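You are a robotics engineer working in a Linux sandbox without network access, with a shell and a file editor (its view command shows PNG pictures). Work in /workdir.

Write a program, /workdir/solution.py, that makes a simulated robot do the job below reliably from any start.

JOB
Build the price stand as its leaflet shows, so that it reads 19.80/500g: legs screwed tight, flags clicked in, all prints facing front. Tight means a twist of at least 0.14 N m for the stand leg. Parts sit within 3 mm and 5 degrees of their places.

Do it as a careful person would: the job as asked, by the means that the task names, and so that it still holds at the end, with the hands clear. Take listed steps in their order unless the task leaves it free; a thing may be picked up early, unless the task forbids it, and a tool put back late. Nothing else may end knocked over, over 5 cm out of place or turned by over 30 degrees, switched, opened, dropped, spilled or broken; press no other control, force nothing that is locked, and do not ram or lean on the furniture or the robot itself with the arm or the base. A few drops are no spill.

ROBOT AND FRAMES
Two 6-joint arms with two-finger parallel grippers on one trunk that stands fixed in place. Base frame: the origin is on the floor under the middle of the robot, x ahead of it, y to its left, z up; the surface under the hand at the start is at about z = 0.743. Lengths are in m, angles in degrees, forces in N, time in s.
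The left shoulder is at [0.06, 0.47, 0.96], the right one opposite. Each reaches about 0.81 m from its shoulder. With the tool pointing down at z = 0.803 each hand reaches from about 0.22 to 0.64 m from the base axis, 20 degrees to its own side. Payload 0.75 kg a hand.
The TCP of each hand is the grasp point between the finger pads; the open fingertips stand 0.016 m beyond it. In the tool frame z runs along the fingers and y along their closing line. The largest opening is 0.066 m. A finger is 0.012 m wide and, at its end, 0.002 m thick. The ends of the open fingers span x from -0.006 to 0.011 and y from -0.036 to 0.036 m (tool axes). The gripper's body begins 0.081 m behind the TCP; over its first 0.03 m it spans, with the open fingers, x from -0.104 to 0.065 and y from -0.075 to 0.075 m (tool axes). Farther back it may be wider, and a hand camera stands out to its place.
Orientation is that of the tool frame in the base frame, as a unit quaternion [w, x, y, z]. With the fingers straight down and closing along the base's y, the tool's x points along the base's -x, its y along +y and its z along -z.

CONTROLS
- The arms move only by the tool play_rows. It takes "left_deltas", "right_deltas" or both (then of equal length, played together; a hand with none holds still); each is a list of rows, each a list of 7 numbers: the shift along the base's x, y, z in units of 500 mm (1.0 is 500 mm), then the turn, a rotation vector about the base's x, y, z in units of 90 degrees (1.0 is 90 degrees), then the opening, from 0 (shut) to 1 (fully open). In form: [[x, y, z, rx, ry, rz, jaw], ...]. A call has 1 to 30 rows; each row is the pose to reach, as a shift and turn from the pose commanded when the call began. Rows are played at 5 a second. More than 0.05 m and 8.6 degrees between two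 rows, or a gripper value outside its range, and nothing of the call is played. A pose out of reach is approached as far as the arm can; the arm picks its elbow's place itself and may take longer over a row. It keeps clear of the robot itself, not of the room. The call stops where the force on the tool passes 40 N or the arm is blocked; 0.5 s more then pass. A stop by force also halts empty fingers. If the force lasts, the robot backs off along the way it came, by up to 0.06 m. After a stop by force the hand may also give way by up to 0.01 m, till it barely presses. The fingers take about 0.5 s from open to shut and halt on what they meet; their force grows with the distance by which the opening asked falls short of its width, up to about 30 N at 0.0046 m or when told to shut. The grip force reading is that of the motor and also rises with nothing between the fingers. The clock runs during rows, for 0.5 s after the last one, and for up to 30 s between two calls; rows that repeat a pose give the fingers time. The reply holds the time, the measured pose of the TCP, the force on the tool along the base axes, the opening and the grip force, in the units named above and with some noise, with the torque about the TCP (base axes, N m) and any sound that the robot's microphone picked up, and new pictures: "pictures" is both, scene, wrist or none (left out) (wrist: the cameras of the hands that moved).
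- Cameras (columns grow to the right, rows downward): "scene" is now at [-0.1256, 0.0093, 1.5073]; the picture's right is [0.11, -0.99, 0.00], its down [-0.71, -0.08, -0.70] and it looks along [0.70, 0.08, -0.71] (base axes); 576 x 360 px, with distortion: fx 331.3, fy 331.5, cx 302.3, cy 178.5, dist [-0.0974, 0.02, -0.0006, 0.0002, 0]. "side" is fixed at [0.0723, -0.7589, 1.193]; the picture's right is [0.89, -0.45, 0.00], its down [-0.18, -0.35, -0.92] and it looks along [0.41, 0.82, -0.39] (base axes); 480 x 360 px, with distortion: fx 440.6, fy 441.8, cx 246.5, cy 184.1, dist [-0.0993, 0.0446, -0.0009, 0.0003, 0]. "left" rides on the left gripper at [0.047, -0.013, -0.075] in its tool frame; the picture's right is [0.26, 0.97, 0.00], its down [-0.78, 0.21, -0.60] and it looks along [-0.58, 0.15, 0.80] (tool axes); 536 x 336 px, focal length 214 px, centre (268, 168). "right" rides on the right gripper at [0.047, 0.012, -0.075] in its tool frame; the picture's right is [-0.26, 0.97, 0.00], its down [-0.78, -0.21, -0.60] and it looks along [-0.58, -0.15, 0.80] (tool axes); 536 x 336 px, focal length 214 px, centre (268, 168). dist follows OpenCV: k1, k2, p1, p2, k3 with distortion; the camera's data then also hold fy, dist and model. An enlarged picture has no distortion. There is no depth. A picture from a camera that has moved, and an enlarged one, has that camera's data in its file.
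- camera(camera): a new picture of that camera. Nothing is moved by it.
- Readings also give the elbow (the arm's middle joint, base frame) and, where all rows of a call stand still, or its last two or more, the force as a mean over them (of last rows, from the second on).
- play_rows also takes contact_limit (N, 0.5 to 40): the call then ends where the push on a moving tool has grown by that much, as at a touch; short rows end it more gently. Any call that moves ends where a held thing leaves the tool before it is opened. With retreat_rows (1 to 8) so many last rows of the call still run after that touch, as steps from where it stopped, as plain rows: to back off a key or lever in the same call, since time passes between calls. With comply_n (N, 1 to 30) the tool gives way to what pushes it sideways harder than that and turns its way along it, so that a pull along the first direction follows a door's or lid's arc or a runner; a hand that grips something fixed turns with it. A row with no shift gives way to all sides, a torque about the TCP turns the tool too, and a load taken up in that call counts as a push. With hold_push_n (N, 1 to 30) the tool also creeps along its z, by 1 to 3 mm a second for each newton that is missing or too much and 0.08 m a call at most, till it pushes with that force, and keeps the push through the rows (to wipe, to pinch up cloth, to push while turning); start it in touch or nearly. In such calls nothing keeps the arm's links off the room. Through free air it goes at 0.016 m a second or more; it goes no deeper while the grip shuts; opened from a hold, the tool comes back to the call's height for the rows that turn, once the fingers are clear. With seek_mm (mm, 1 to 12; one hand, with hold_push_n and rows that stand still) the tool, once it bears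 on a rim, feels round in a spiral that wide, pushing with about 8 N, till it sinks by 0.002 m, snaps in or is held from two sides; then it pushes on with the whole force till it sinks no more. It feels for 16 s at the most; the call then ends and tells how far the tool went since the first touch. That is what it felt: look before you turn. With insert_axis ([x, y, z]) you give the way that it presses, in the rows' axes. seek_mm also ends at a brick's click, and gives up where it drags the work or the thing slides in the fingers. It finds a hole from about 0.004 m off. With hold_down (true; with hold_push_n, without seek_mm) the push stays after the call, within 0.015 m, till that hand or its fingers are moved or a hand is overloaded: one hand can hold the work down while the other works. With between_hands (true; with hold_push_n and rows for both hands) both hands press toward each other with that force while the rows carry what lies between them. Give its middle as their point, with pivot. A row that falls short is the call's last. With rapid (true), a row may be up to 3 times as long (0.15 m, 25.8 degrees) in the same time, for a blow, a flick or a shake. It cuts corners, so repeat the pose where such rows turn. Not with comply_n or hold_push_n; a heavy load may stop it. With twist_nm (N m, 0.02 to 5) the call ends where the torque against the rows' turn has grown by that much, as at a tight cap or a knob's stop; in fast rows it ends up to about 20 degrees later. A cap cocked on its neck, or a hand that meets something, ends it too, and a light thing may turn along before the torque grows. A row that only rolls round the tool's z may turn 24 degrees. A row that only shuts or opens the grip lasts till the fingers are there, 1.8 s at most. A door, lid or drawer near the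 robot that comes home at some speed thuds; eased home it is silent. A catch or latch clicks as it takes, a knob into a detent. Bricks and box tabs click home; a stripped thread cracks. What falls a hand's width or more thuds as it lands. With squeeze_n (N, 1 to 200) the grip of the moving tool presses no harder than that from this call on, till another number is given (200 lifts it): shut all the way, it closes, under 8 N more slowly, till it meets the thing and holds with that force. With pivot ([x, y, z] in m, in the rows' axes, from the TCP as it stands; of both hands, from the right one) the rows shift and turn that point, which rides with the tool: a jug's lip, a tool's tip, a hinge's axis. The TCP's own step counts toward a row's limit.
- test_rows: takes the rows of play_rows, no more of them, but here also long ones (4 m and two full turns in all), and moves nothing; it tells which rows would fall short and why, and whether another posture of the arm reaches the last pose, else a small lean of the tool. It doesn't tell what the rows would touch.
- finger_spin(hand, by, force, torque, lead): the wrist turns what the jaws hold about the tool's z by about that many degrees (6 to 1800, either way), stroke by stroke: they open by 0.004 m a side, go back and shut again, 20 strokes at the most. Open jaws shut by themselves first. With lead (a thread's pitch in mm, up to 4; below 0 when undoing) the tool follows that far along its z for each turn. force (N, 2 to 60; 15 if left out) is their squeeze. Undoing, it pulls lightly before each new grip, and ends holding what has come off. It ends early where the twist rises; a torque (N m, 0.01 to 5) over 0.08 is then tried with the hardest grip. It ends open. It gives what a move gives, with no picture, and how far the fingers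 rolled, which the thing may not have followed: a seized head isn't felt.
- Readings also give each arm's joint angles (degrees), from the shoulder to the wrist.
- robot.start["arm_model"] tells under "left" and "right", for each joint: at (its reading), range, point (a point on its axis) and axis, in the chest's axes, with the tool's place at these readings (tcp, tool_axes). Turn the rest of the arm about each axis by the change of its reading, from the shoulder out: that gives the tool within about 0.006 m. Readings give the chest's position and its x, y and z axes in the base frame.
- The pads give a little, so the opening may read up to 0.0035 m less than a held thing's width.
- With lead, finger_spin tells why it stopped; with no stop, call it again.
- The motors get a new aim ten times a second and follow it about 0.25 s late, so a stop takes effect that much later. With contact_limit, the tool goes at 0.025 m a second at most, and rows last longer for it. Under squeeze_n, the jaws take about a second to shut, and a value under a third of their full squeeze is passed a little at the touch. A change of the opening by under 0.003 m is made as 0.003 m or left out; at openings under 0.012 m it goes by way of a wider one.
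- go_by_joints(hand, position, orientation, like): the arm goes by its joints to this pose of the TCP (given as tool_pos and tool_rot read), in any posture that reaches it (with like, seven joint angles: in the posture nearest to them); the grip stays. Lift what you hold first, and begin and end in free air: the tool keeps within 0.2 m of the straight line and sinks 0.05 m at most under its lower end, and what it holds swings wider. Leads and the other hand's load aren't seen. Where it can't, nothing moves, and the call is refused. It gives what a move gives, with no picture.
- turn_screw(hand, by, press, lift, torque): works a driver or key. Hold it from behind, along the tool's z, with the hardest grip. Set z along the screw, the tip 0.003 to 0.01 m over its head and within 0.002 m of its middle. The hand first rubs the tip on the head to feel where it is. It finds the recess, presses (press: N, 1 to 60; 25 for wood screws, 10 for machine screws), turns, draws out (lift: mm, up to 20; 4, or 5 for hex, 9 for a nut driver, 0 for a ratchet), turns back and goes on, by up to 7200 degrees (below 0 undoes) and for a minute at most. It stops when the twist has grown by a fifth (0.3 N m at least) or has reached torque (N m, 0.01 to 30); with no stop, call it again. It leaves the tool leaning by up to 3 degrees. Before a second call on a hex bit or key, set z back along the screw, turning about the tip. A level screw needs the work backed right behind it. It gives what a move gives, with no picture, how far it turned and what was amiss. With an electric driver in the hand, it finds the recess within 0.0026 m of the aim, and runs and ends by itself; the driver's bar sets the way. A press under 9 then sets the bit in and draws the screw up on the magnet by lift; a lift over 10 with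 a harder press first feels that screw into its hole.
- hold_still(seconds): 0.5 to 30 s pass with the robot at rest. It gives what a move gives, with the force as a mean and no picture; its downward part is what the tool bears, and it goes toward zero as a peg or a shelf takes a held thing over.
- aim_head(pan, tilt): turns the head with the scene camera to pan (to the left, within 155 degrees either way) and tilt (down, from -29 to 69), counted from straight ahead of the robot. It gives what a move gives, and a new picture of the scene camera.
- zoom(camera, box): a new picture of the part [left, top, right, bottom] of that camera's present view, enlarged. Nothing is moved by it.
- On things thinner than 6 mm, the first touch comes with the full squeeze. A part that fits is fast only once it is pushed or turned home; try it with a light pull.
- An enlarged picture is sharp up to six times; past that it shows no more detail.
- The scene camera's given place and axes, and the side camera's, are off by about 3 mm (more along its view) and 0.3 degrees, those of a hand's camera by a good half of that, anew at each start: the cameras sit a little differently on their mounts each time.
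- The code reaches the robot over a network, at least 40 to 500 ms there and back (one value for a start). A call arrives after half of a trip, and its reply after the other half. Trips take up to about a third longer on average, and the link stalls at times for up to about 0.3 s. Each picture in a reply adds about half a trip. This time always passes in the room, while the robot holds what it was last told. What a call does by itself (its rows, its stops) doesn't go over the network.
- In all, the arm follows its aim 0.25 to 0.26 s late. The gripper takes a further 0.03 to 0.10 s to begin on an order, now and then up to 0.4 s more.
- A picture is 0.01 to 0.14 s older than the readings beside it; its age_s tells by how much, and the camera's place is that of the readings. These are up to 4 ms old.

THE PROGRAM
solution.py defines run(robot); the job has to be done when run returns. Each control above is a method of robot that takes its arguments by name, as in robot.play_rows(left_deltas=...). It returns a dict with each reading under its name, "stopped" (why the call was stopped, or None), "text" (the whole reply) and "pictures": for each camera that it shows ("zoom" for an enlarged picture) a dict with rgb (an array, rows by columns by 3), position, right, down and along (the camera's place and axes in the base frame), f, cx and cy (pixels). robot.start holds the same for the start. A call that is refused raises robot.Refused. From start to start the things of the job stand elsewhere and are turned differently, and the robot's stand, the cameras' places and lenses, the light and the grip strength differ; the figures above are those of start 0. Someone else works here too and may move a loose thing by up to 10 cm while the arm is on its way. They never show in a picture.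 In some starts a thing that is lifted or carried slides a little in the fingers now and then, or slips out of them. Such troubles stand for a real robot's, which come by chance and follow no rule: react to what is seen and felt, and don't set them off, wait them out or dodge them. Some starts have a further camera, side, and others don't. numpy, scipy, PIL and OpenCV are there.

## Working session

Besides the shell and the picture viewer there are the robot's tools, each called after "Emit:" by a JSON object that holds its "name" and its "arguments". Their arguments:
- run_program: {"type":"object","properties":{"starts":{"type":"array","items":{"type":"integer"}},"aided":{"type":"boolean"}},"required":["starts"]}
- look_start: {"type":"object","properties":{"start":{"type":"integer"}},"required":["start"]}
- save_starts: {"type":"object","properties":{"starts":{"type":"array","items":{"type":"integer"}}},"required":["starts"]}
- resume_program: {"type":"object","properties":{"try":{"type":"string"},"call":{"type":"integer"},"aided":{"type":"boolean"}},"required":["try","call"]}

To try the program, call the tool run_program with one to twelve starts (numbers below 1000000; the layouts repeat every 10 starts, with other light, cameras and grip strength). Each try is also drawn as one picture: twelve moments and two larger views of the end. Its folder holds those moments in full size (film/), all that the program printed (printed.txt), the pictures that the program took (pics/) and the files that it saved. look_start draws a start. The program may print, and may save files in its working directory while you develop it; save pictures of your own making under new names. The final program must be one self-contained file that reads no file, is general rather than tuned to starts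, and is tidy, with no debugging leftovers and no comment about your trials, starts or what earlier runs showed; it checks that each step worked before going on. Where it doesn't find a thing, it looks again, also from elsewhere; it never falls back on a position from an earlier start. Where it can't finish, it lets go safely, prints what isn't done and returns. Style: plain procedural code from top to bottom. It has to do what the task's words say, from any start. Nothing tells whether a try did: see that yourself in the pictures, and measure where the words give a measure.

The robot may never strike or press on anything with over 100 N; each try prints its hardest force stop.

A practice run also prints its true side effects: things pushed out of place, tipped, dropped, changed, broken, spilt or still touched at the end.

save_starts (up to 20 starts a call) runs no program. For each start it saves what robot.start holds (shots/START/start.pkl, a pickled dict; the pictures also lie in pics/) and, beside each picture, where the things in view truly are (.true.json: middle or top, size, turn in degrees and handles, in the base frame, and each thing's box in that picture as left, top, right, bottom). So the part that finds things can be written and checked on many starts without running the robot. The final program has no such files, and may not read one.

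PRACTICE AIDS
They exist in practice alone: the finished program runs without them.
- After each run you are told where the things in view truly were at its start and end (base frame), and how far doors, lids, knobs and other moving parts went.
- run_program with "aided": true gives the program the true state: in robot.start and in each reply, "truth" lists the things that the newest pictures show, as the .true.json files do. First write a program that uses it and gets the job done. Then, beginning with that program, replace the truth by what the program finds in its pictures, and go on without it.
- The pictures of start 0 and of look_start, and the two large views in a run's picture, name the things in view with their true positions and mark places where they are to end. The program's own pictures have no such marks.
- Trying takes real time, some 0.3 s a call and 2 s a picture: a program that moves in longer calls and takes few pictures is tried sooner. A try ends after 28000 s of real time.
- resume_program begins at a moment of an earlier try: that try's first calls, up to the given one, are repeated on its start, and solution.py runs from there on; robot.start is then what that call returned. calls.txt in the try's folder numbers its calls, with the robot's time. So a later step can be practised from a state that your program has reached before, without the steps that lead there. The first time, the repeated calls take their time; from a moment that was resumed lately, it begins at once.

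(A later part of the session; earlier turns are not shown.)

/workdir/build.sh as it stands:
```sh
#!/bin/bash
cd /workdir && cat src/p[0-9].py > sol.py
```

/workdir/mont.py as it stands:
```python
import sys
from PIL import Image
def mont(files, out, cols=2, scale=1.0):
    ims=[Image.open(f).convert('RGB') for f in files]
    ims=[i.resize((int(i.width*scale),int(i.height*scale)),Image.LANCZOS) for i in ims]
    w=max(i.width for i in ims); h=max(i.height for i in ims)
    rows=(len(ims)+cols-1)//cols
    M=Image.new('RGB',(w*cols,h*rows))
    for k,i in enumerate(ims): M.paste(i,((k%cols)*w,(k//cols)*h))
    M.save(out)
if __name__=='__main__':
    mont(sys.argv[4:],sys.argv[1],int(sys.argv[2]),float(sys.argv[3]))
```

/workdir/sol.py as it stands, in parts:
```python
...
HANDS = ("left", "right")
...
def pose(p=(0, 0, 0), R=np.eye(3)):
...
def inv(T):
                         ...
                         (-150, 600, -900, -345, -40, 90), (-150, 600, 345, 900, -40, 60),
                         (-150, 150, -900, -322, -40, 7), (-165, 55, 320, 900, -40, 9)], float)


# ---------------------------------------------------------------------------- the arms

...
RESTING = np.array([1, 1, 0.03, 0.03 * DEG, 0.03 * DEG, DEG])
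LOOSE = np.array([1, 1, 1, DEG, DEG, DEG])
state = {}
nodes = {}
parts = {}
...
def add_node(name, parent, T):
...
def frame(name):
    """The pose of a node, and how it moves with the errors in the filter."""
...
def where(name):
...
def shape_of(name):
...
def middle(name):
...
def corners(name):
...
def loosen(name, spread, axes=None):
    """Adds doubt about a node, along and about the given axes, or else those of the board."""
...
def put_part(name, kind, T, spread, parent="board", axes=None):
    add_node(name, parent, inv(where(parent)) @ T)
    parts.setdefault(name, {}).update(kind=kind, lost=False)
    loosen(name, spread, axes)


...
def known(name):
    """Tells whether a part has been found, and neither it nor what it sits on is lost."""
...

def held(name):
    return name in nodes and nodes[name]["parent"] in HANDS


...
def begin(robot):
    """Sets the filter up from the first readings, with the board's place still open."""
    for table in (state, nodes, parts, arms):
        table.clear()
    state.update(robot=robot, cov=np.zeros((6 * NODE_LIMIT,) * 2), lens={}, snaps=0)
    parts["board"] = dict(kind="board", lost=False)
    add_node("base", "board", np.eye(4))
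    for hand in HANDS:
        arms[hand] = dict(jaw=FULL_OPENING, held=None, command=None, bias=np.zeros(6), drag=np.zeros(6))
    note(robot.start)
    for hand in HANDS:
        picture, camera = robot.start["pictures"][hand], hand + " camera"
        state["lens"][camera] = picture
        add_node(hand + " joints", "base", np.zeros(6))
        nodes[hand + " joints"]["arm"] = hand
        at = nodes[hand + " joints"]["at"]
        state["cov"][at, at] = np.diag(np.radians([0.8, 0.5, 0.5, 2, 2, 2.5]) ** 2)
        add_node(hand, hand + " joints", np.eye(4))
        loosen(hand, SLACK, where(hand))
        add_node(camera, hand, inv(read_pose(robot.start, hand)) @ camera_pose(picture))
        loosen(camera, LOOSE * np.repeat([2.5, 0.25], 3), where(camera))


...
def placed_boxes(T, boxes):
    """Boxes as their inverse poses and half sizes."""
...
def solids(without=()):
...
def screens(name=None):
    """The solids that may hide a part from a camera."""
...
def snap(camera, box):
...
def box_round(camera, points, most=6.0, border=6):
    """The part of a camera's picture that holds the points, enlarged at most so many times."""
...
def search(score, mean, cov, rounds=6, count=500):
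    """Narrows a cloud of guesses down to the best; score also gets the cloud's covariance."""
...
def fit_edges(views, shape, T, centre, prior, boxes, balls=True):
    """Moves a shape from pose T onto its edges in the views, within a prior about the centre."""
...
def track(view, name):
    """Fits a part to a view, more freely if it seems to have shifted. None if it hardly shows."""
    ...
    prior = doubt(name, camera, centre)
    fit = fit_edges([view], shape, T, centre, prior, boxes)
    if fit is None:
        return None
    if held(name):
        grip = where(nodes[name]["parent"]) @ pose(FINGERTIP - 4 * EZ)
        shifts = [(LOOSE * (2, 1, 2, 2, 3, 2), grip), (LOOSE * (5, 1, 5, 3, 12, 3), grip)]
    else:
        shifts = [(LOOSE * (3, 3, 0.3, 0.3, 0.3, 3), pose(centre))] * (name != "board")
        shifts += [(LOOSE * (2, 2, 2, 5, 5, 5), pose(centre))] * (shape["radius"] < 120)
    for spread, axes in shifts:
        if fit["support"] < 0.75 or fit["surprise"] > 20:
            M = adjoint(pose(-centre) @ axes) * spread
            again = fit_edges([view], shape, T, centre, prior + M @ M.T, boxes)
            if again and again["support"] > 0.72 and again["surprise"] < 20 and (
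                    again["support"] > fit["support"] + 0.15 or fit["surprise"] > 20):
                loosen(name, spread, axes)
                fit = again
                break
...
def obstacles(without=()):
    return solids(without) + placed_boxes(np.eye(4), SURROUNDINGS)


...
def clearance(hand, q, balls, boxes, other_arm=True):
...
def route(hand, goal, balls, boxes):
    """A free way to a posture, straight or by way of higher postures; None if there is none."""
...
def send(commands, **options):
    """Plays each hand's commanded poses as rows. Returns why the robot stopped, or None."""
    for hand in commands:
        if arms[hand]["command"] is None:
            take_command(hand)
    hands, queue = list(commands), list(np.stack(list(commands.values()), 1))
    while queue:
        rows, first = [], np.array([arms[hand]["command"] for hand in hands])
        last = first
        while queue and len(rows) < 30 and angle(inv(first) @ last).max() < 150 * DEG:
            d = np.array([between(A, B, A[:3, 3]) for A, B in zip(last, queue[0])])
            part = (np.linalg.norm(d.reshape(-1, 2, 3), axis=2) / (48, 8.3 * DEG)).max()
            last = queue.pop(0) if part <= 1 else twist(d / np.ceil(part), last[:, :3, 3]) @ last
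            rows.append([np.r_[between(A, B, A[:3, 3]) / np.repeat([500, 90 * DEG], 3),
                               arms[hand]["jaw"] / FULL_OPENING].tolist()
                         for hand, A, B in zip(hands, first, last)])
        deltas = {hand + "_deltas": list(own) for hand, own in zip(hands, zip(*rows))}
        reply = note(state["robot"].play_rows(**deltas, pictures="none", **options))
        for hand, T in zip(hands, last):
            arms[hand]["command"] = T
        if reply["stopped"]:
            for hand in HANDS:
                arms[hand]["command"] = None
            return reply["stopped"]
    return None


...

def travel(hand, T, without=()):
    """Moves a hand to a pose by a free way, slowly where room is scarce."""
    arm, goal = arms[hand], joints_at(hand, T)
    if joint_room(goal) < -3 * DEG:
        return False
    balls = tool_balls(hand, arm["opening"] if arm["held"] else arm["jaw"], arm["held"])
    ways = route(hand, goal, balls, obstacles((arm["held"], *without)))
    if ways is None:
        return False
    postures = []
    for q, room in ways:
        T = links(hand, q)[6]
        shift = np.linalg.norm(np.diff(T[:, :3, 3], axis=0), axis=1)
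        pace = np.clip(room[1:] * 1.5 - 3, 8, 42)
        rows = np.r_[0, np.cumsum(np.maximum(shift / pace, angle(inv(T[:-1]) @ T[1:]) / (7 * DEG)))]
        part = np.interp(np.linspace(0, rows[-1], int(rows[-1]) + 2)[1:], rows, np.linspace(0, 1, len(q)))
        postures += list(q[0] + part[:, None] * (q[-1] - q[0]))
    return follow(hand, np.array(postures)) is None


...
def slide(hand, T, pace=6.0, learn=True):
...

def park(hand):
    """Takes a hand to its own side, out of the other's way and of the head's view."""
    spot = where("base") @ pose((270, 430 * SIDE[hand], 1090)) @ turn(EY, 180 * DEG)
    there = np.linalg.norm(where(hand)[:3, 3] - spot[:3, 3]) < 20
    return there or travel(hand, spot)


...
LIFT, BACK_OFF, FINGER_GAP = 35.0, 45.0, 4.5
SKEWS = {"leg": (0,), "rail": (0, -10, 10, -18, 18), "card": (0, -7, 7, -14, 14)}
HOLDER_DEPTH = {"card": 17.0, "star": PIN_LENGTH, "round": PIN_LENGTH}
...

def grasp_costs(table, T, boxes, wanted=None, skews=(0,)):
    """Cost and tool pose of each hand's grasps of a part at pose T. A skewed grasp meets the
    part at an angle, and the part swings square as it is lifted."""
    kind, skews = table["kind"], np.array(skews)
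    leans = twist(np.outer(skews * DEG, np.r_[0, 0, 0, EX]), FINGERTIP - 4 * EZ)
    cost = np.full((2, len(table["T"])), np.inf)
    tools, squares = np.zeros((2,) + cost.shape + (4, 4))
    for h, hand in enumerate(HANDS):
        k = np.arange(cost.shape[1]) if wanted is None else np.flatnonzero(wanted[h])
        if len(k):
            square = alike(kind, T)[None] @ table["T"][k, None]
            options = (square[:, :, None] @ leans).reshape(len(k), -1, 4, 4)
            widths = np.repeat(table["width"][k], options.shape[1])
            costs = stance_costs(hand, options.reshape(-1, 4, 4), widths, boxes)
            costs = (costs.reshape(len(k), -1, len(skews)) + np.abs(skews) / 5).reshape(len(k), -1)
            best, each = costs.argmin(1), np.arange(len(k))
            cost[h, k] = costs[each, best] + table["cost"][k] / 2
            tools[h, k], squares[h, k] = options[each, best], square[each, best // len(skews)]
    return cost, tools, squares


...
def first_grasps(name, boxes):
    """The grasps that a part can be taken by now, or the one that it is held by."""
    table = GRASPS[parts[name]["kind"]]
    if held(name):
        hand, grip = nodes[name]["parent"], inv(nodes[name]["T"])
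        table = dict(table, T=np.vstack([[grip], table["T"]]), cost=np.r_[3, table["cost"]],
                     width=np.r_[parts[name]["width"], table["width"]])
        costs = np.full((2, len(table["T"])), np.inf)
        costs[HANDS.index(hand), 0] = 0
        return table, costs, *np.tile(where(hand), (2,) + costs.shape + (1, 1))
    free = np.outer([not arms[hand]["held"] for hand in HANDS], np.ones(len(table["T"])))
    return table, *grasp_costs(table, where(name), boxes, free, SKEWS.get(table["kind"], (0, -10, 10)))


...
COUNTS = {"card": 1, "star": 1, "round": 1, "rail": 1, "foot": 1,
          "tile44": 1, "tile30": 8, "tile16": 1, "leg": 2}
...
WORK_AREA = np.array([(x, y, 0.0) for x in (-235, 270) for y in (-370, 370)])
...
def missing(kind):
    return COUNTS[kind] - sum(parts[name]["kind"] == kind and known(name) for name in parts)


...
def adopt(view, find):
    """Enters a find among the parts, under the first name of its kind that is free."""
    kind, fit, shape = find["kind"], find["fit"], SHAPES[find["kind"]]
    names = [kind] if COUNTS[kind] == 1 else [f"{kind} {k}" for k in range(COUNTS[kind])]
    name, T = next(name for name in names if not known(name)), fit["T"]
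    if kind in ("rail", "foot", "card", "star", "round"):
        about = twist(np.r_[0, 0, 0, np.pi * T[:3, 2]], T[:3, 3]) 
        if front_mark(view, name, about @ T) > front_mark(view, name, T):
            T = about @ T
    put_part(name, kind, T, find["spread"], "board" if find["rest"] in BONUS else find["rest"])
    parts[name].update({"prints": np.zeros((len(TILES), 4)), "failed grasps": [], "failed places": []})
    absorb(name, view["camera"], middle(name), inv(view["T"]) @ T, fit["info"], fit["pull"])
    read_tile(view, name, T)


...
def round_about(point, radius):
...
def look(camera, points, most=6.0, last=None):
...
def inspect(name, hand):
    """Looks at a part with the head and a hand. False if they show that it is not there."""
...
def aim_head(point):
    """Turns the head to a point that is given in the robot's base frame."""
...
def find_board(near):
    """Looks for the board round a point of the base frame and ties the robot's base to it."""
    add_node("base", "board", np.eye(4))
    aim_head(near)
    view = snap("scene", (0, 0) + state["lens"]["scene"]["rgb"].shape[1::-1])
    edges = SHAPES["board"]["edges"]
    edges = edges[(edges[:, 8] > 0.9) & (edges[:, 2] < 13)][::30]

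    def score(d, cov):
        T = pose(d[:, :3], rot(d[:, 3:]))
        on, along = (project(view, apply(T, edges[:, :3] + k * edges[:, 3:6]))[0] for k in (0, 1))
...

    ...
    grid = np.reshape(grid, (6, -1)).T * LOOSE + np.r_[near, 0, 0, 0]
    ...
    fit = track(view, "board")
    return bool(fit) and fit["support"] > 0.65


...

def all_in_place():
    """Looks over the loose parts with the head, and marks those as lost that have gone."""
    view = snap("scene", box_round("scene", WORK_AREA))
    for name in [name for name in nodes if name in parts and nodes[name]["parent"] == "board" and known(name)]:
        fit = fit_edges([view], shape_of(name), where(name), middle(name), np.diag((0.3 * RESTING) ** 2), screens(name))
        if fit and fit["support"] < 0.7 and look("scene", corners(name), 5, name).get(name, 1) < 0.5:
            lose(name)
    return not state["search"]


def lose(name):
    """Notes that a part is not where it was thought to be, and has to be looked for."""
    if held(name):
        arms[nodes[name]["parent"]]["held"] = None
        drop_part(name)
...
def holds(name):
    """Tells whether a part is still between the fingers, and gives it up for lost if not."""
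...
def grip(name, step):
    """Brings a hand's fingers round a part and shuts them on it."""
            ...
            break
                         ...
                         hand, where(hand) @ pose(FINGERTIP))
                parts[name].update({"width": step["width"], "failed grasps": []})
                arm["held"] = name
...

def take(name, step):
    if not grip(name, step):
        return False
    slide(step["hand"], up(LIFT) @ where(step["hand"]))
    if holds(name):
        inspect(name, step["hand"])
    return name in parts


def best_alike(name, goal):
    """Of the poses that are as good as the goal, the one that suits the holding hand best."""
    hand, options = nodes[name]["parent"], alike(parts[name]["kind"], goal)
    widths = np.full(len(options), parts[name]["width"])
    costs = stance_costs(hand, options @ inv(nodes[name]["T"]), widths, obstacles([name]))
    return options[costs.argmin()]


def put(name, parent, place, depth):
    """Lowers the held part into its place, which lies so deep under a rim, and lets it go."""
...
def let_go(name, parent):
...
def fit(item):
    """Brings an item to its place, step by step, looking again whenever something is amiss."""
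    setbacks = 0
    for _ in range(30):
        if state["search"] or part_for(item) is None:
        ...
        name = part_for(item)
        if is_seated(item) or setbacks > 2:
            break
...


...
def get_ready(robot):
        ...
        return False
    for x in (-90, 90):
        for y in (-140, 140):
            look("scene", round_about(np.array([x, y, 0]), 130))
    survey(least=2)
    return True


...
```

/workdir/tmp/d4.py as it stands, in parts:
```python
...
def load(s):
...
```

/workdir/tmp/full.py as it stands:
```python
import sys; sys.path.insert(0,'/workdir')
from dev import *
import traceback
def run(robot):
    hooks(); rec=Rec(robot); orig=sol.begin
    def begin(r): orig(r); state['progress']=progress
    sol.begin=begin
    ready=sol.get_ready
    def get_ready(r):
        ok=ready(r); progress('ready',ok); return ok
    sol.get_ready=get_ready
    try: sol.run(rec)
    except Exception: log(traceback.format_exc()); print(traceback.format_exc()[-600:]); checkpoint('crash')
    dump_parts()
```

```bash
cd /workdir/runs/017_start37 && ls pics | sed -n 16,45p | tr '\n' ' '; sed -n 20,50p log.txt | cut -c1-150; python3 -c "
import pickle;s=pickle.load(open('/workdir/shots/0/start.pkl','rb'));print([j['range'] for j in s['arm_model']['left']['joints']] if 'joints' in s['arm_model']['left'] else s['arm_model']['left'])"
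```

```text
012_zoom.png 013_zoom.json 013_zoom.png 014_zoom.json 014_zoom.png 015_zoom.json 015_zoom.png 016_zoom.json 016_zoom.png 017_zoom.json 017_zoom.png 019_zoom.json 019_zoom.png 020_zoom.json 020_zoom.png 021_zoom.json 021_zoom.png 022_zoom.json 022_zoom.png 024_zoom.json 024_zoom.png 025_zoom.json 025_zoom.png 026_zoom.json 026_zoom.png 028_zoom.json 028_zoom.png 029_zoom.json 029_zoom.png 030_zoom.json ## 28 t=16 adopt {kind=tile30 rest=lying mark=1.83}
## 29 t=16 adopt {kind=tile30 rest=lying mark=1.79}
## 30 t=16 adopt {kind=tile30 rest=leaning mark=1.54}
## 31 t=16 adopt {kind=tile30 rest=board mark=1.85}
## 38 t=16 adopt {kind=leg rest=lying mark=1.52}
  move 41 left 10 miss [-1.9 -0.3 -0.2] open 0.0  
  look 42 left board 0.77 rail 0.96 foot 0.95 leg_0 0.88 tile44 0.78 tile30_1 1.00 tile30_2 1.00
  move 51 left 10 miss [ 0.8 -0.2  0.1] open 0.0  
  move 52 right 9 miss [-2.8  2.9 -1.5] open 0.0  
  look 53 right board 0.83 rail 0.95 foot 0.94 tile30_3 1.00 tile30_7 0.96
## 54 t=104 adopt {kind=leg rest=lying mark=1.67}
# 54 survey -> None cpu 51
PROGRESS ready True 104.2
   part card board [141.6  -0.4   1.4  -0.1  -0.7  -0.1]  
   part star board [-124.3   60.3   16.1   -0.    -0.3   -0.2]  
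   part round board [-123.5  -60.2   16.4   -0.2   -0.7    0.2]  
   part rail board [ 56.2 -10.9  -0.1   0.1  -0.3  -0.4]  
   part foot board [-25.2   0.    1.    0.1   0.    0.1]  
   part tile16 board [ 116.3 -225.2   29.4   -0.3   -0.5   -0.8]  point
   part tile30 0 board [107.  175.2  28.5  -0.3  -0.  121.7]  one
   part tile30 1 board [ -5.  172.4  27.7   0.1  -0.2  81.9]  eight
   part tile30 2 board [-57.5 225.3  28.9   0.2  -1.3   0.3]  three
   part tile30 3 board [ -29.8 -288.8   19.7   -1.1    0.2  124.1]  yuan
   part tile44 board [ -3.6 225.2  29.2   0.3  -1.1  -8.9]  weight
   part tile30 4 board [-157.5  -29.    28.4   -0.7    0.2  178.4]  nine
   part tile30 5 board [  85.9 -298.7   16.7   -0.7    0.   106.8]  zero
   part tile30 6 board [ 114.   224.8   38.    24.2    5.5 -173.7]  seven
   part tile30 7 board [-115.8 -225.3   28.9   -0.1   -0.8   -0.1]  five
   part leg 0 board [ -81.4  155.3   15.2 -128.3   13.6  114. ]  
   part leg 1 board [-100.3 -155.7    0.5   -0.1   -0.    92. ]  
CHECKPOINT ready 54
{'at': [54.32, 27.69, 0.0, 60.6, 0.08, 92.71, 54.1], 'range': [[-175.0, 175.0], [-104.0, 70.0], [0.0, 0.0], [2.0, 178.0], [-175.0, 175.0], [-105.0, 126.0], [-175.0, 175.0]], 'point': [[0.06, 0.47, -0.048], [0.06, 0.47, 0.0], [0.06, 0.47, 0.0], [0.1721, 0.3139, 0.238], [0.2886, 0.1516, 0.244], [0.3469, 0.0704, 0.247], [0.3458, 0.0718, 0.1422]], 'axis': [[0.0, 0.0, -1.0], [0.8123, 0.5832, 0.0], [0.0, 0.0, 0.0], [0.8123, 0.5832, 0.0], [-0.583, 0.8119, -0.0299], [0.8123, 0.5832, -0.0014], [0.0113, -0.0133, 0.9998]], 'slides': [False, False, False, False, False, False, False], 'tcp': [0.3448, 0.073, 0.0472], 'tool_axes': [[-0.9999, 0.0031, 0.0106], [0.0033, 0.9999, 0.0133], [-0.0105, 0.0133, -0.9999]]}
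```

```bash
cd /workdir/runs/017_start37 && ls pics/*.png | sed -n 9,42p | tr '\n' ' '; python3 ../../mont.py /workdir/tmp/a.png 4 0.62 $(ls pics/*.png | sed -n 29,44p)
```

```text
pics/013_zoom.png pics/014_zoom.png pics/015_zoom.png pics/016_zoom.png pics/017_zoom.png pics/019_zoom.png pics/020_zoom.png pics/021_zoom.png pics/022_zoom.png pics/024_zoom.png pics/025_zoom.png pics/026_zoom.png pics/028_zoom.png pics/029_zoom.png pics/030_zoom.png pics/031_zoom.png pics/033_zoom.png pics/034_zoom.png pics/035_zoom.png pics/036_zoom.png pics/038_zoom.png pics/039_zoom.png pics/041_zoom.png pics/042_zoom.png pics/043_zoom.png pics/044_zoom.png pics/045_zoom.png pics/047_zoom.png pics/048_zoom.png pics/049_zoom.png pics/052_zoom.png pics/053_zoom.png pics/054_zoom.png pics/056_zoom.png 
```

View /workdir/tmp/a.png

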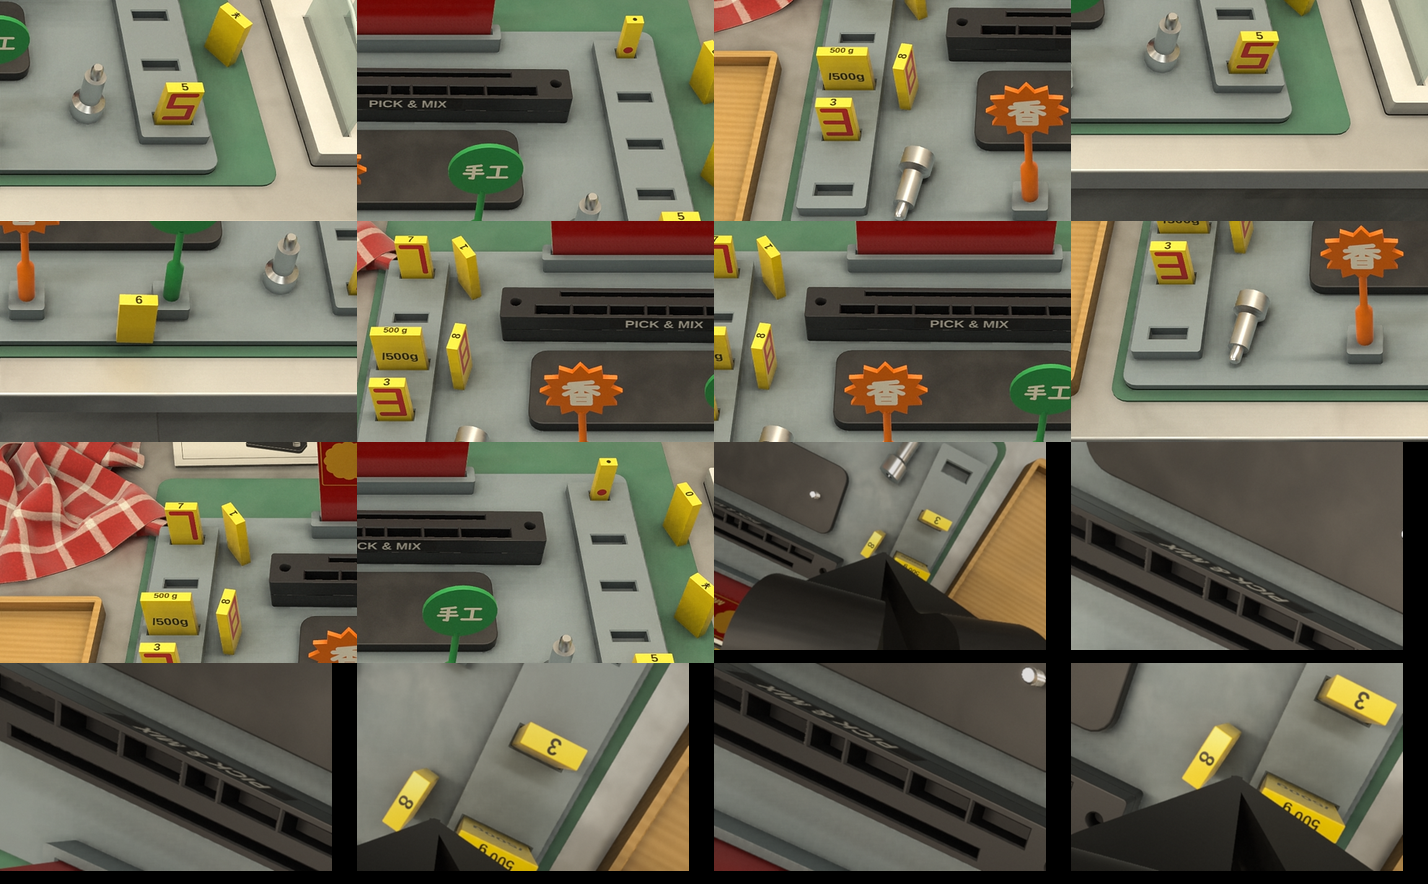

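```bash
cd /workdir && grep -v "^   part\|TEXT\|plan" runs/017_start37/log.txt | cut -c1-170 | awk '/^## 728/{f=1} f' | grep -v "^  move" | awk 'NR>14' | head -75
```

```text
### 737 t=1441 lose round
  look 738 scene board 0.20 rail 0.34 card 0.42 leg_1 0.39 leg_0 0.40 tile44 0.43 tile30_0 0.28 tile30_1 0.75 tile30_3 0.62 tile30_4 0.31 tile30_5 0.65 tile16 0.24 *foot 
### 738 t=1441 lose foot
  look 739 scene board 0.23 card 0.57 *tile30_2 0.33
### 739 t=1441 lose tile30 2
  look 740 scene board 0.30 card 0.87 *tile30_6 0.38
### 740 t=1441 lose tile30 6
  look 741 scene board 0.21 *tile30_7 0.11
### 741 t=1441 lose tile30 7
## 741 put -> False cpu 2
## 741 t=1441 survey
  look 744 scene board 0.37
### 755 t=1458 adopt {kind=foot rest=lying mark=1.30}
### 756 t=1458 adopt {kind=tile30 rest=leaning mark=1.66}
### 757 t=1458 adopt {kind=tile30 rest=lying mark=1.49}
### 758 t=1458 adopt {kind=tile30 rest=lying mark=1.73}
  look 761 left board 0.25 rail 0.70 foot 0.98 tile30_3 0.91 tile30_6 0.75
  look 765 left board 0.28 foot 0.63 leg_1 0.90 leg_0 0.86
  look 767 left board 0.25 rail 0.82 foot 0.90 leg_1 0.96 tile30_0 0.95 tile30_1 0.76 tile30_2 0.90 tile30_3 1.00 tile30_4 0.99 tile30_5 0.88 tile16 0.97
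  look 771 left board 0.21 rail 0.85 foot 1.00 leg_1 1.00 tile30_1 0.99 tile30_4 0.96 tile30_5 0.98 tile16 1.00
  look 773 left board 0.19 tile30_6 0.77
## 773 survey -> None cpu 12
>> 773 card card held right True 4.20
## 773 t=1505 put card rail [10.4  0.  19.8  0.   0.   0. ] 14.20
  look 777 scene board 0.19 rail 0.93 foot 0.88 card 0.77 leg_0 0.41 tile30_0 0.96 tile30_2 0.97 tile30_3 0.99 *tile30_6 0.73
  look 778 scene board 0.16 rail 0.89 foot 0.97 leg_1 0.46 *tile30_7 0.83
  look 779 scene board 0.22 rail 0.90 leg_0 0.45 tile44 0.99 tile30_0 0.98 tile30_1 0.99 tile30_3 0.98 tile30_4 0.91 tile30_5 0.76 tile16 0.81 *card 1.00
  look 780 right board 0.52 rail 0.93 tile30_0 1.00 tile30_3 1.00 tile30_6 0.75 *card 0.98
  look 782 scene board 0.27 rail 0.90 foot 0.70 leg_1 0.43 leg_0 0.45 tile44 0.91 tile30_0 0.98 tile30_1 0.97 tile30_2 1.00 tile30_3 0.99 tile30_4 0.87 tile30_5 0.97 tile
  look 783 right rail 1.00 tile30_0 1.00 tile30_3 1.00 tile30_4 1.00 tile30_6 0.76 *card 0.95
  look 785 scene board 0.27 rail 0.91 foot 0.79 leg_1 0.83 leg_0 0.45 tile44 0.95 tile30_0 0.98 tile30_1 0.97 tile30_3 0.99 tile30_4 0.77 tile30_5 0.97 tile16 0.90 *card 
  look 786 right rail 0.95 tile30_0 0.97 tile30_3 0.97 tile30_4 1.00 tile30_6 0.82 *card 0.95
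  look 788 scene board 0.23 rail 0.90 foot 0.67 leg_1 0.70 leg_0 0.51 tile44 0.95 tile30_0 0.95 tile30_1 0.98 tile30_2 0.78 tile30_3 0.99 tile30_4 0.77 tile30_5 0.97 tile
  look 789 right rail 1.00 tile30_0 0.96 tile30_3 1.00 tile30_4 1.00 tile30_6 0.79 *card 0.98
  look 792 scene board 0.28 rail 0.90 foot 0.72 leg_1 0.51 leg_0 0.47 tile44 0.96 tile30_0 0.98 tile30_1 1.00 tile30_2 0.75 tile30_3 0.99 tile30_4 0.77 tile30_5 0.98 tile
  look 793 right board 0.67 rail 0.77 tile30_0 0.80 tile30_3 1.00 tile30_4 0.96 tile30_6 0.85 tile16 1.00 *card 0.96
### 793 t=1540 let_go card rail
  look 797 scene board 0.25 rail 0.90 foot 0.94 leg_1 0.47 leg_0 0.56 tile44 0.94 tile30_0 0.87 tile30_1 1.00 tile30_2 0.85 tile30_3 0.91 tile30_4 0.77 tile30_5 0.99 tile
  look 798 right board 0.61 rail 1.00 tile30_0 0.90 tile30_2 0.86 tile30_3 0.95 tile30_4 1.00 tile30_6 0.86 *card 0.98
### 798 let_go -> None cpu 1
## 798 put -> True cpu 4
# 798 fit -> True cpu 21
PROGRESS card True 1547.5
CHECKPOINT card 798
# 798 t=1548 fit star
## 798 t=1548 survey
  look 801 scene board 0.16 rail 0.91 foot 0.97 leg_1 0.40 *tile30_7 0.93
  look 802 scene board 0.37 rail 0.74 foot 0.97 card 1.00 leg_1 0.80 leg_0 0.39 tile44 0.98 tile30_0 0.94 tile30_1 0.81 tile30_2 0.80 tile30_3 0.86 tile30_4 0.98 tile30_5
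  look 805 left board 0.24 rail 0.92 foot 0.98 card 1.00 tile30_3 0.85 tile30_6 1.00
  look 808 right board 0.35 rail 0.92 foot 0.97 card 1.00
  look 813 left board 0.25 foot 0.63 leg_0 0.91
  look 816 right board 0.58 rail 0.39 tile30_2 0.85 tile30_6 0.84
  look 819 left board 0.27 rail 0.97 foot 0.94 card 0.88 tile30_2 0.72 tile30_3 0.88
  look 823 left board 0.20 rail 0.95 foot 1.00 leg_1 0.57 tile30_1 0.78 tile30_4 0.87 tile30_5 0.87 tile16 1.00
  look 825 left board 0.19 tile30_2 0.91 tile30_6 0.96
  look 828 right board 0.32
## 828 survey -> None cpu 4
## 828 t=1628 survey
  look 831 scene board 0.34 rail 0.77 foot 0.96 card 1.00 leg_1 0.68 leg_0 0.48 tile44 0.98 tile30_0 0.96 tile30_1 0.82 tile30_2 0.70 tile30_3 0.98 tile30_4 0.98 tile30_5
  look 834 left board 0.24 rail 0.90 foot 0.98 card 1.00 tile30_3 0.97 tile30_6 1.00
  look 837 right board 0.35 rail 0.90 foot 0.96 card 0.98
  look 842 left board 0.29 rail 0.64 foot 0.98
  look 845 right board 0.60 rail 0.59 tile30_2 0.78 tile30_6 0.86
  look 848 left board 0.23 rail 0.97 foot 0.94 card 0.88 tile30_2 0.77 tile30_3 0.95
  look 852 left board 0.16 rail 0.87 foot 1.00 card 0.81 leg_1 0.59 tile30_1 1.00 tile30_4 1.00 tile30_5 0.76 tile16 1.00
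  look 854 left board 0.16 tile30_2 0.92 tile30_6 0.90
  look 857 right board 0.33
## 857 survey -> None cpu 4
## 857 t=1709 survey
  look 860 scene board 0.34 rail 0.95 card 1.00 tile30_0 0.96 tile30_3 0.97 tile30_4 0.80 tile30_6 0.80 tile16 1.00 *tile30_2 0.88
  look 861 scene board 0.37 rail 0.75 foot 0.96 card 1.00 leg_1 0.68 leg_0 0.45 tile44 0.98 tile30_0 0.94 tile30_1 1.00 tile30_2 0.85 tile30_3 0.98 tile30_4 0.98 tile30_5
  look 864 left board 0.22 rail 0.85 foot 0.95 card 1.00 tile30_3 0.95 tile30_6 1.00
  look 867 right board 0.32 rail 0.96 foot 0.98 card 1.00
  look 872 left board 0.28 foot 0.98
  look 875 right board 0.62 rail 0.45 tile30_2 0.94 tile30_6 0.88
```

```bash
cd /workdir && cat > tmp/ed.py <<'E'
def rep(f,a,b,n=1):
    p='/workdir/src/%s.py'%f; s=open(p).read()
    assert s.count(a)>=1,('missing',f,a[:60])
    assert n==0 or s.count(a)==n,('count',f,s.count(a),a[:60])
    open(p,'w').write(s.replace(a,b))
def func(f,name,new):
    import re
    p='/workdir/src/%s.py'%f; s=open(p).read()
    m=re.search(r'^def %s\(.*?(?=^\S|\Z)'%name,s[:],re.S|re.M) 
    i=s.index('def %s('%name); j=i+1
    m=re.search(r'\n\n\n(?=\S)',s[i:]); j=i+m.start() if m else len(s.rstrip('\n'))
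    if not new.strip(): open(p,'w').write(s[:i]+s[j+3:]); return
    open(p,'w').write(s[:i]+new.strip('\n')+s[j:])
E
cat > tmp/e1.py <<'E'
from ed import *
rep('p1','''(-165, 55, 320, 900, -40, 9)], float)
''','''(-165, 55, 320, 900, -40, 9)], float)
# The robot's own deck with the margin that the arms keep from it, in the base frame.
DECK = np.array([(-300, 184, -630, 630, 600, 845)], float)
''')
rep('p3','''    return solids(without) + placed_boxes(np.eye(4), SURROUNDINGS)''','''    return (solids(without) + placed_boxes(np.eye(4), SURROUNDINGS)
            + placed_boxes(where("base"), DECK))''')
rep('p3','''        if reply["stopped"]:
            for hand in HANDS:
                arms[hand]["command"] = None
            return reply["stopped"]
    return None''','''        if reply["stopped"] or "out of reach" in reply["text"]:
            for hand in HANDS:
                arms[hand]["command"] = None
            state["knocks"] += "force on the tool" in reply["text"] or "blocked" in reply["text"]
            return reply["stopped"] or "out of reach"
    return None''')
rep('p2','lens={}, snaps=0)','lens={}, snaps=0, knocks=0)')
rep('p3','''    ways = route(hand, goal, balls, obstacles((arm["held"], *without)))
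    if ways is None:
        return False
''','''    boxes = obstacles([arm["held"]])
    ways = route(hand, goal, balls, boxes)
    if ways is None and clearance(hand, arm["q"][None], balls, boxes)[0] < 2:
        slide(hand, up(LIFT) @ where(hand))
        ways = route(hand, goal, balls, boxes)
    if ways is None:
        return False
''')
rep('p3','def travel(hand, T, without=()):','def travel(hand, T):')
rep('p4','''SKEWS = {"leg": (0,), "rail": (0, -10, 10, -18, 18), "card": (0, -7, 7, -14, 14)}''',
'''SKEWS = {"leg": (), "rail": (10, 18), "card": (3, 5, 7, 10)}
EASY_SKEW = {"rail": 10, "card": 4}''')
rep('p4','''    kind, skews = table["kind"], np.array(skews)
''','''    kind, skews = table["kind"], np.r_[0, skews, np.negative(skews)]
    strain = (skews / EASY_SKEW.get(kind, 7)) ** 2
''')
rep('p4','wanted=None, skews=(0,)):','wanted=None, skews=()):')
rep('p4','+ np.abs(skews) / 5)','+ strain)')
rep('p4','SKEWS.get(table["kind"], (0, -10, 10))','SKEWS.get(table["kind"], (10,))')
rep('p6','''parts[name].update({"width": step["width"], "failed grasps": []})''','''parts[name]["width"] = step["width"]''')
func('p6','take','''
def take(name, step):
    """Grips a part and lifts it; a part that does not come is let go again."""
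    hand, parent = step["hand"], nodes[name]["parent"]
    if not grip(name, step):
        return False
    start = where(hand)
    slide(hand, up(LIFT) @ start)
    if not holds(name):
        return False
    if where(hand)[2, 3] < start[2, 3] + LIFT / 2:
        slide(hand, start, learn=False)
        let_go(name, parent)
        return False
    parts[name]["failed grasps"] = []
    inspect(name, hand)
    return True
''')
func('p6','all_in_place','''
def all_in_place():
    """Looks over the board and its loose parts with the head; marks those that have gone."""
    view = snap("scene", box_round("scene", WORK_AREA))
    fit = track(view, "board")
    if fit and fit["count"] > 100 and fit["support"] < 0.5:
        state["search"] = True
    for name in [name for name in nodes if name in parts and nodes[name]["parent"] == "board" and known(name)]:
        if not state["search"]:
            fit = fit_edges([view], shape_of(name), where(name), middle(name), np.diag((0.3 * RESTING) ** 2), screens(name))
            if fit and fit["support"] < 0.7 and look("scene", corners(name), 5, name).get(name, 1) < 0.5:
                lose(name)
    return not state["search"]
''')
E
cd tmp && python3 e1.py
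```

```text
(no output)
```

```bash
cd /workdir && cat > tmp/e2.py <<'E'
from ed import *
func('p6','all_in_place','''
def all_in_place():
    """Looks over the board and its loose parts with the head, and marks those that have gone."""
    view = snap("scene", box_round("scene", WORK_AREA))
    fit = track(view, "board")
    if fit and fit["count"] > 100 and fit["support"] < 0.5:
        state["search"] = True
        return False
    for name in [name for name in parts if known(name) and parent_of(name) == "board"]:
        still = np.diag((0.3 * RESTING) ** 2)
        fit = fit_edges([view], shape_of(name), where(name), middle(name), still, screens(name))
        if fit and fit["support"] < 0.7:
            if look("scene", corners(name), 5, name).get(name, 1) < 0.5:
                lose(name)
    return not state["search"]
''')
rep('p2','''def held(name):
    return name in nodes and nodes[name]["parent"] in HANDS''','''def parent_of(name):
    return nodes[name]["parent"] if name in nodes else None


def held(name):
    return parent_of(name) in HANDS''')
import re
for f in ('p2','p3','p4','p5','p6','p7'):
    p='/workdir/src/%s.py'%f; s=open(p).read()
    s=re.sub(r'nodes\[(name|n|"rail")\]\["parent"\]',r'parent_of(\1)',s)
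    s=s.replace('return parent_of(name) if name in nodes else None','return nodes[name]["parent"] if name in nodes else None')
    open(p,'w').write(s)
rep('p2','''    else:
        shifts = [(LOOSE * (3, 3, 0.3, 0.3, 0.3, 3), pose(centre))] * (name != "board")
''','''    elif name == "board":
        shifts = [(LOOSE * (2, 2, 0, 0, 0, 0.7), pose(centre))] * (fit["support"] < 0.6)
    else:
        shifts = [(LOOSE * (3, 3, 0.3, 0.3, 0.3, 3), pose(centre))]
''')
rep('p2','''                loosen(name, spread, axes)
''','''                loosen("base" if name == "board" else name, spread, axes)
''')
rep('p6','''    add_node("base", "board", np.eye(4))
    aim_head(near)
''','''    before = where("base")
    add_node("base", "board", np.eye(4))
    aim_head(near)
''')
rep('p6','''    return bool(fit) and fit["support"] > 0.65
''','''    if not fit or fit["support"] < 0.6:
        nodes["base"]["T"] = before
        return False
    for x in (-90, 90):
        for y in (-140, 140):
            track(snap("scene", box_round("scene", round_about(np.array([x, y, 0]), 130))), "board")
    return True
''')
rep('p7','''    for x in (-90, 90):
        for y in (-140, 140):
            look("scene", round_about(np.array([x, y, 0]), 130))
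''','')
rep('p6','''        park(hand)
    all_in_place()
''','''        park(hand)
    fit = track(snap("scene", box_round("scene", WORK_AREA)), "board")
    if not fit or fit["support"] < 0.6:
        find_board(inv(where("base"))[:3, 3])
    all_in_place()
''')
rep('p5','''    return COUNTS[kind] - sum(parts[name]["kind"] == kind and known(name) for name in parts)''',
'''    return COUNTS[kind] - sum(part["kind"] == kind and not part["lost"] for part in parts.values())''')
rep('p5','''    name, T = next(name for name in names if not known(name)), fit["T"]''','''    name = next(name for name in names if name not in parts or parts[name]["lost"])
    T = fit["T"]''')
rep('p7','''    setbacks = 0
    for _ in range(30):''','''    setbacks, knocks = 0, state["knocks"]
    for _ in range(24):''')
rep('p7','''or setbacks > 2:''','''or setbacks > 2 or state["knocks"] > knocks + 3:''')
E
cd tmp && python3 e2.py; cd ..; ./build.sh; cp tmp/full.py solution.py
cat > tmp/mon.sh <<'E'
while true; do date; ps -eo pcpu,rss,etime,cmd --sort=-pcpu | head -7 | cut -c1-150; sleep 120; done
E
nohup bash tmp/mon.sh > tmp/mon.log 2>&1 &
```

```text
(no output)
```

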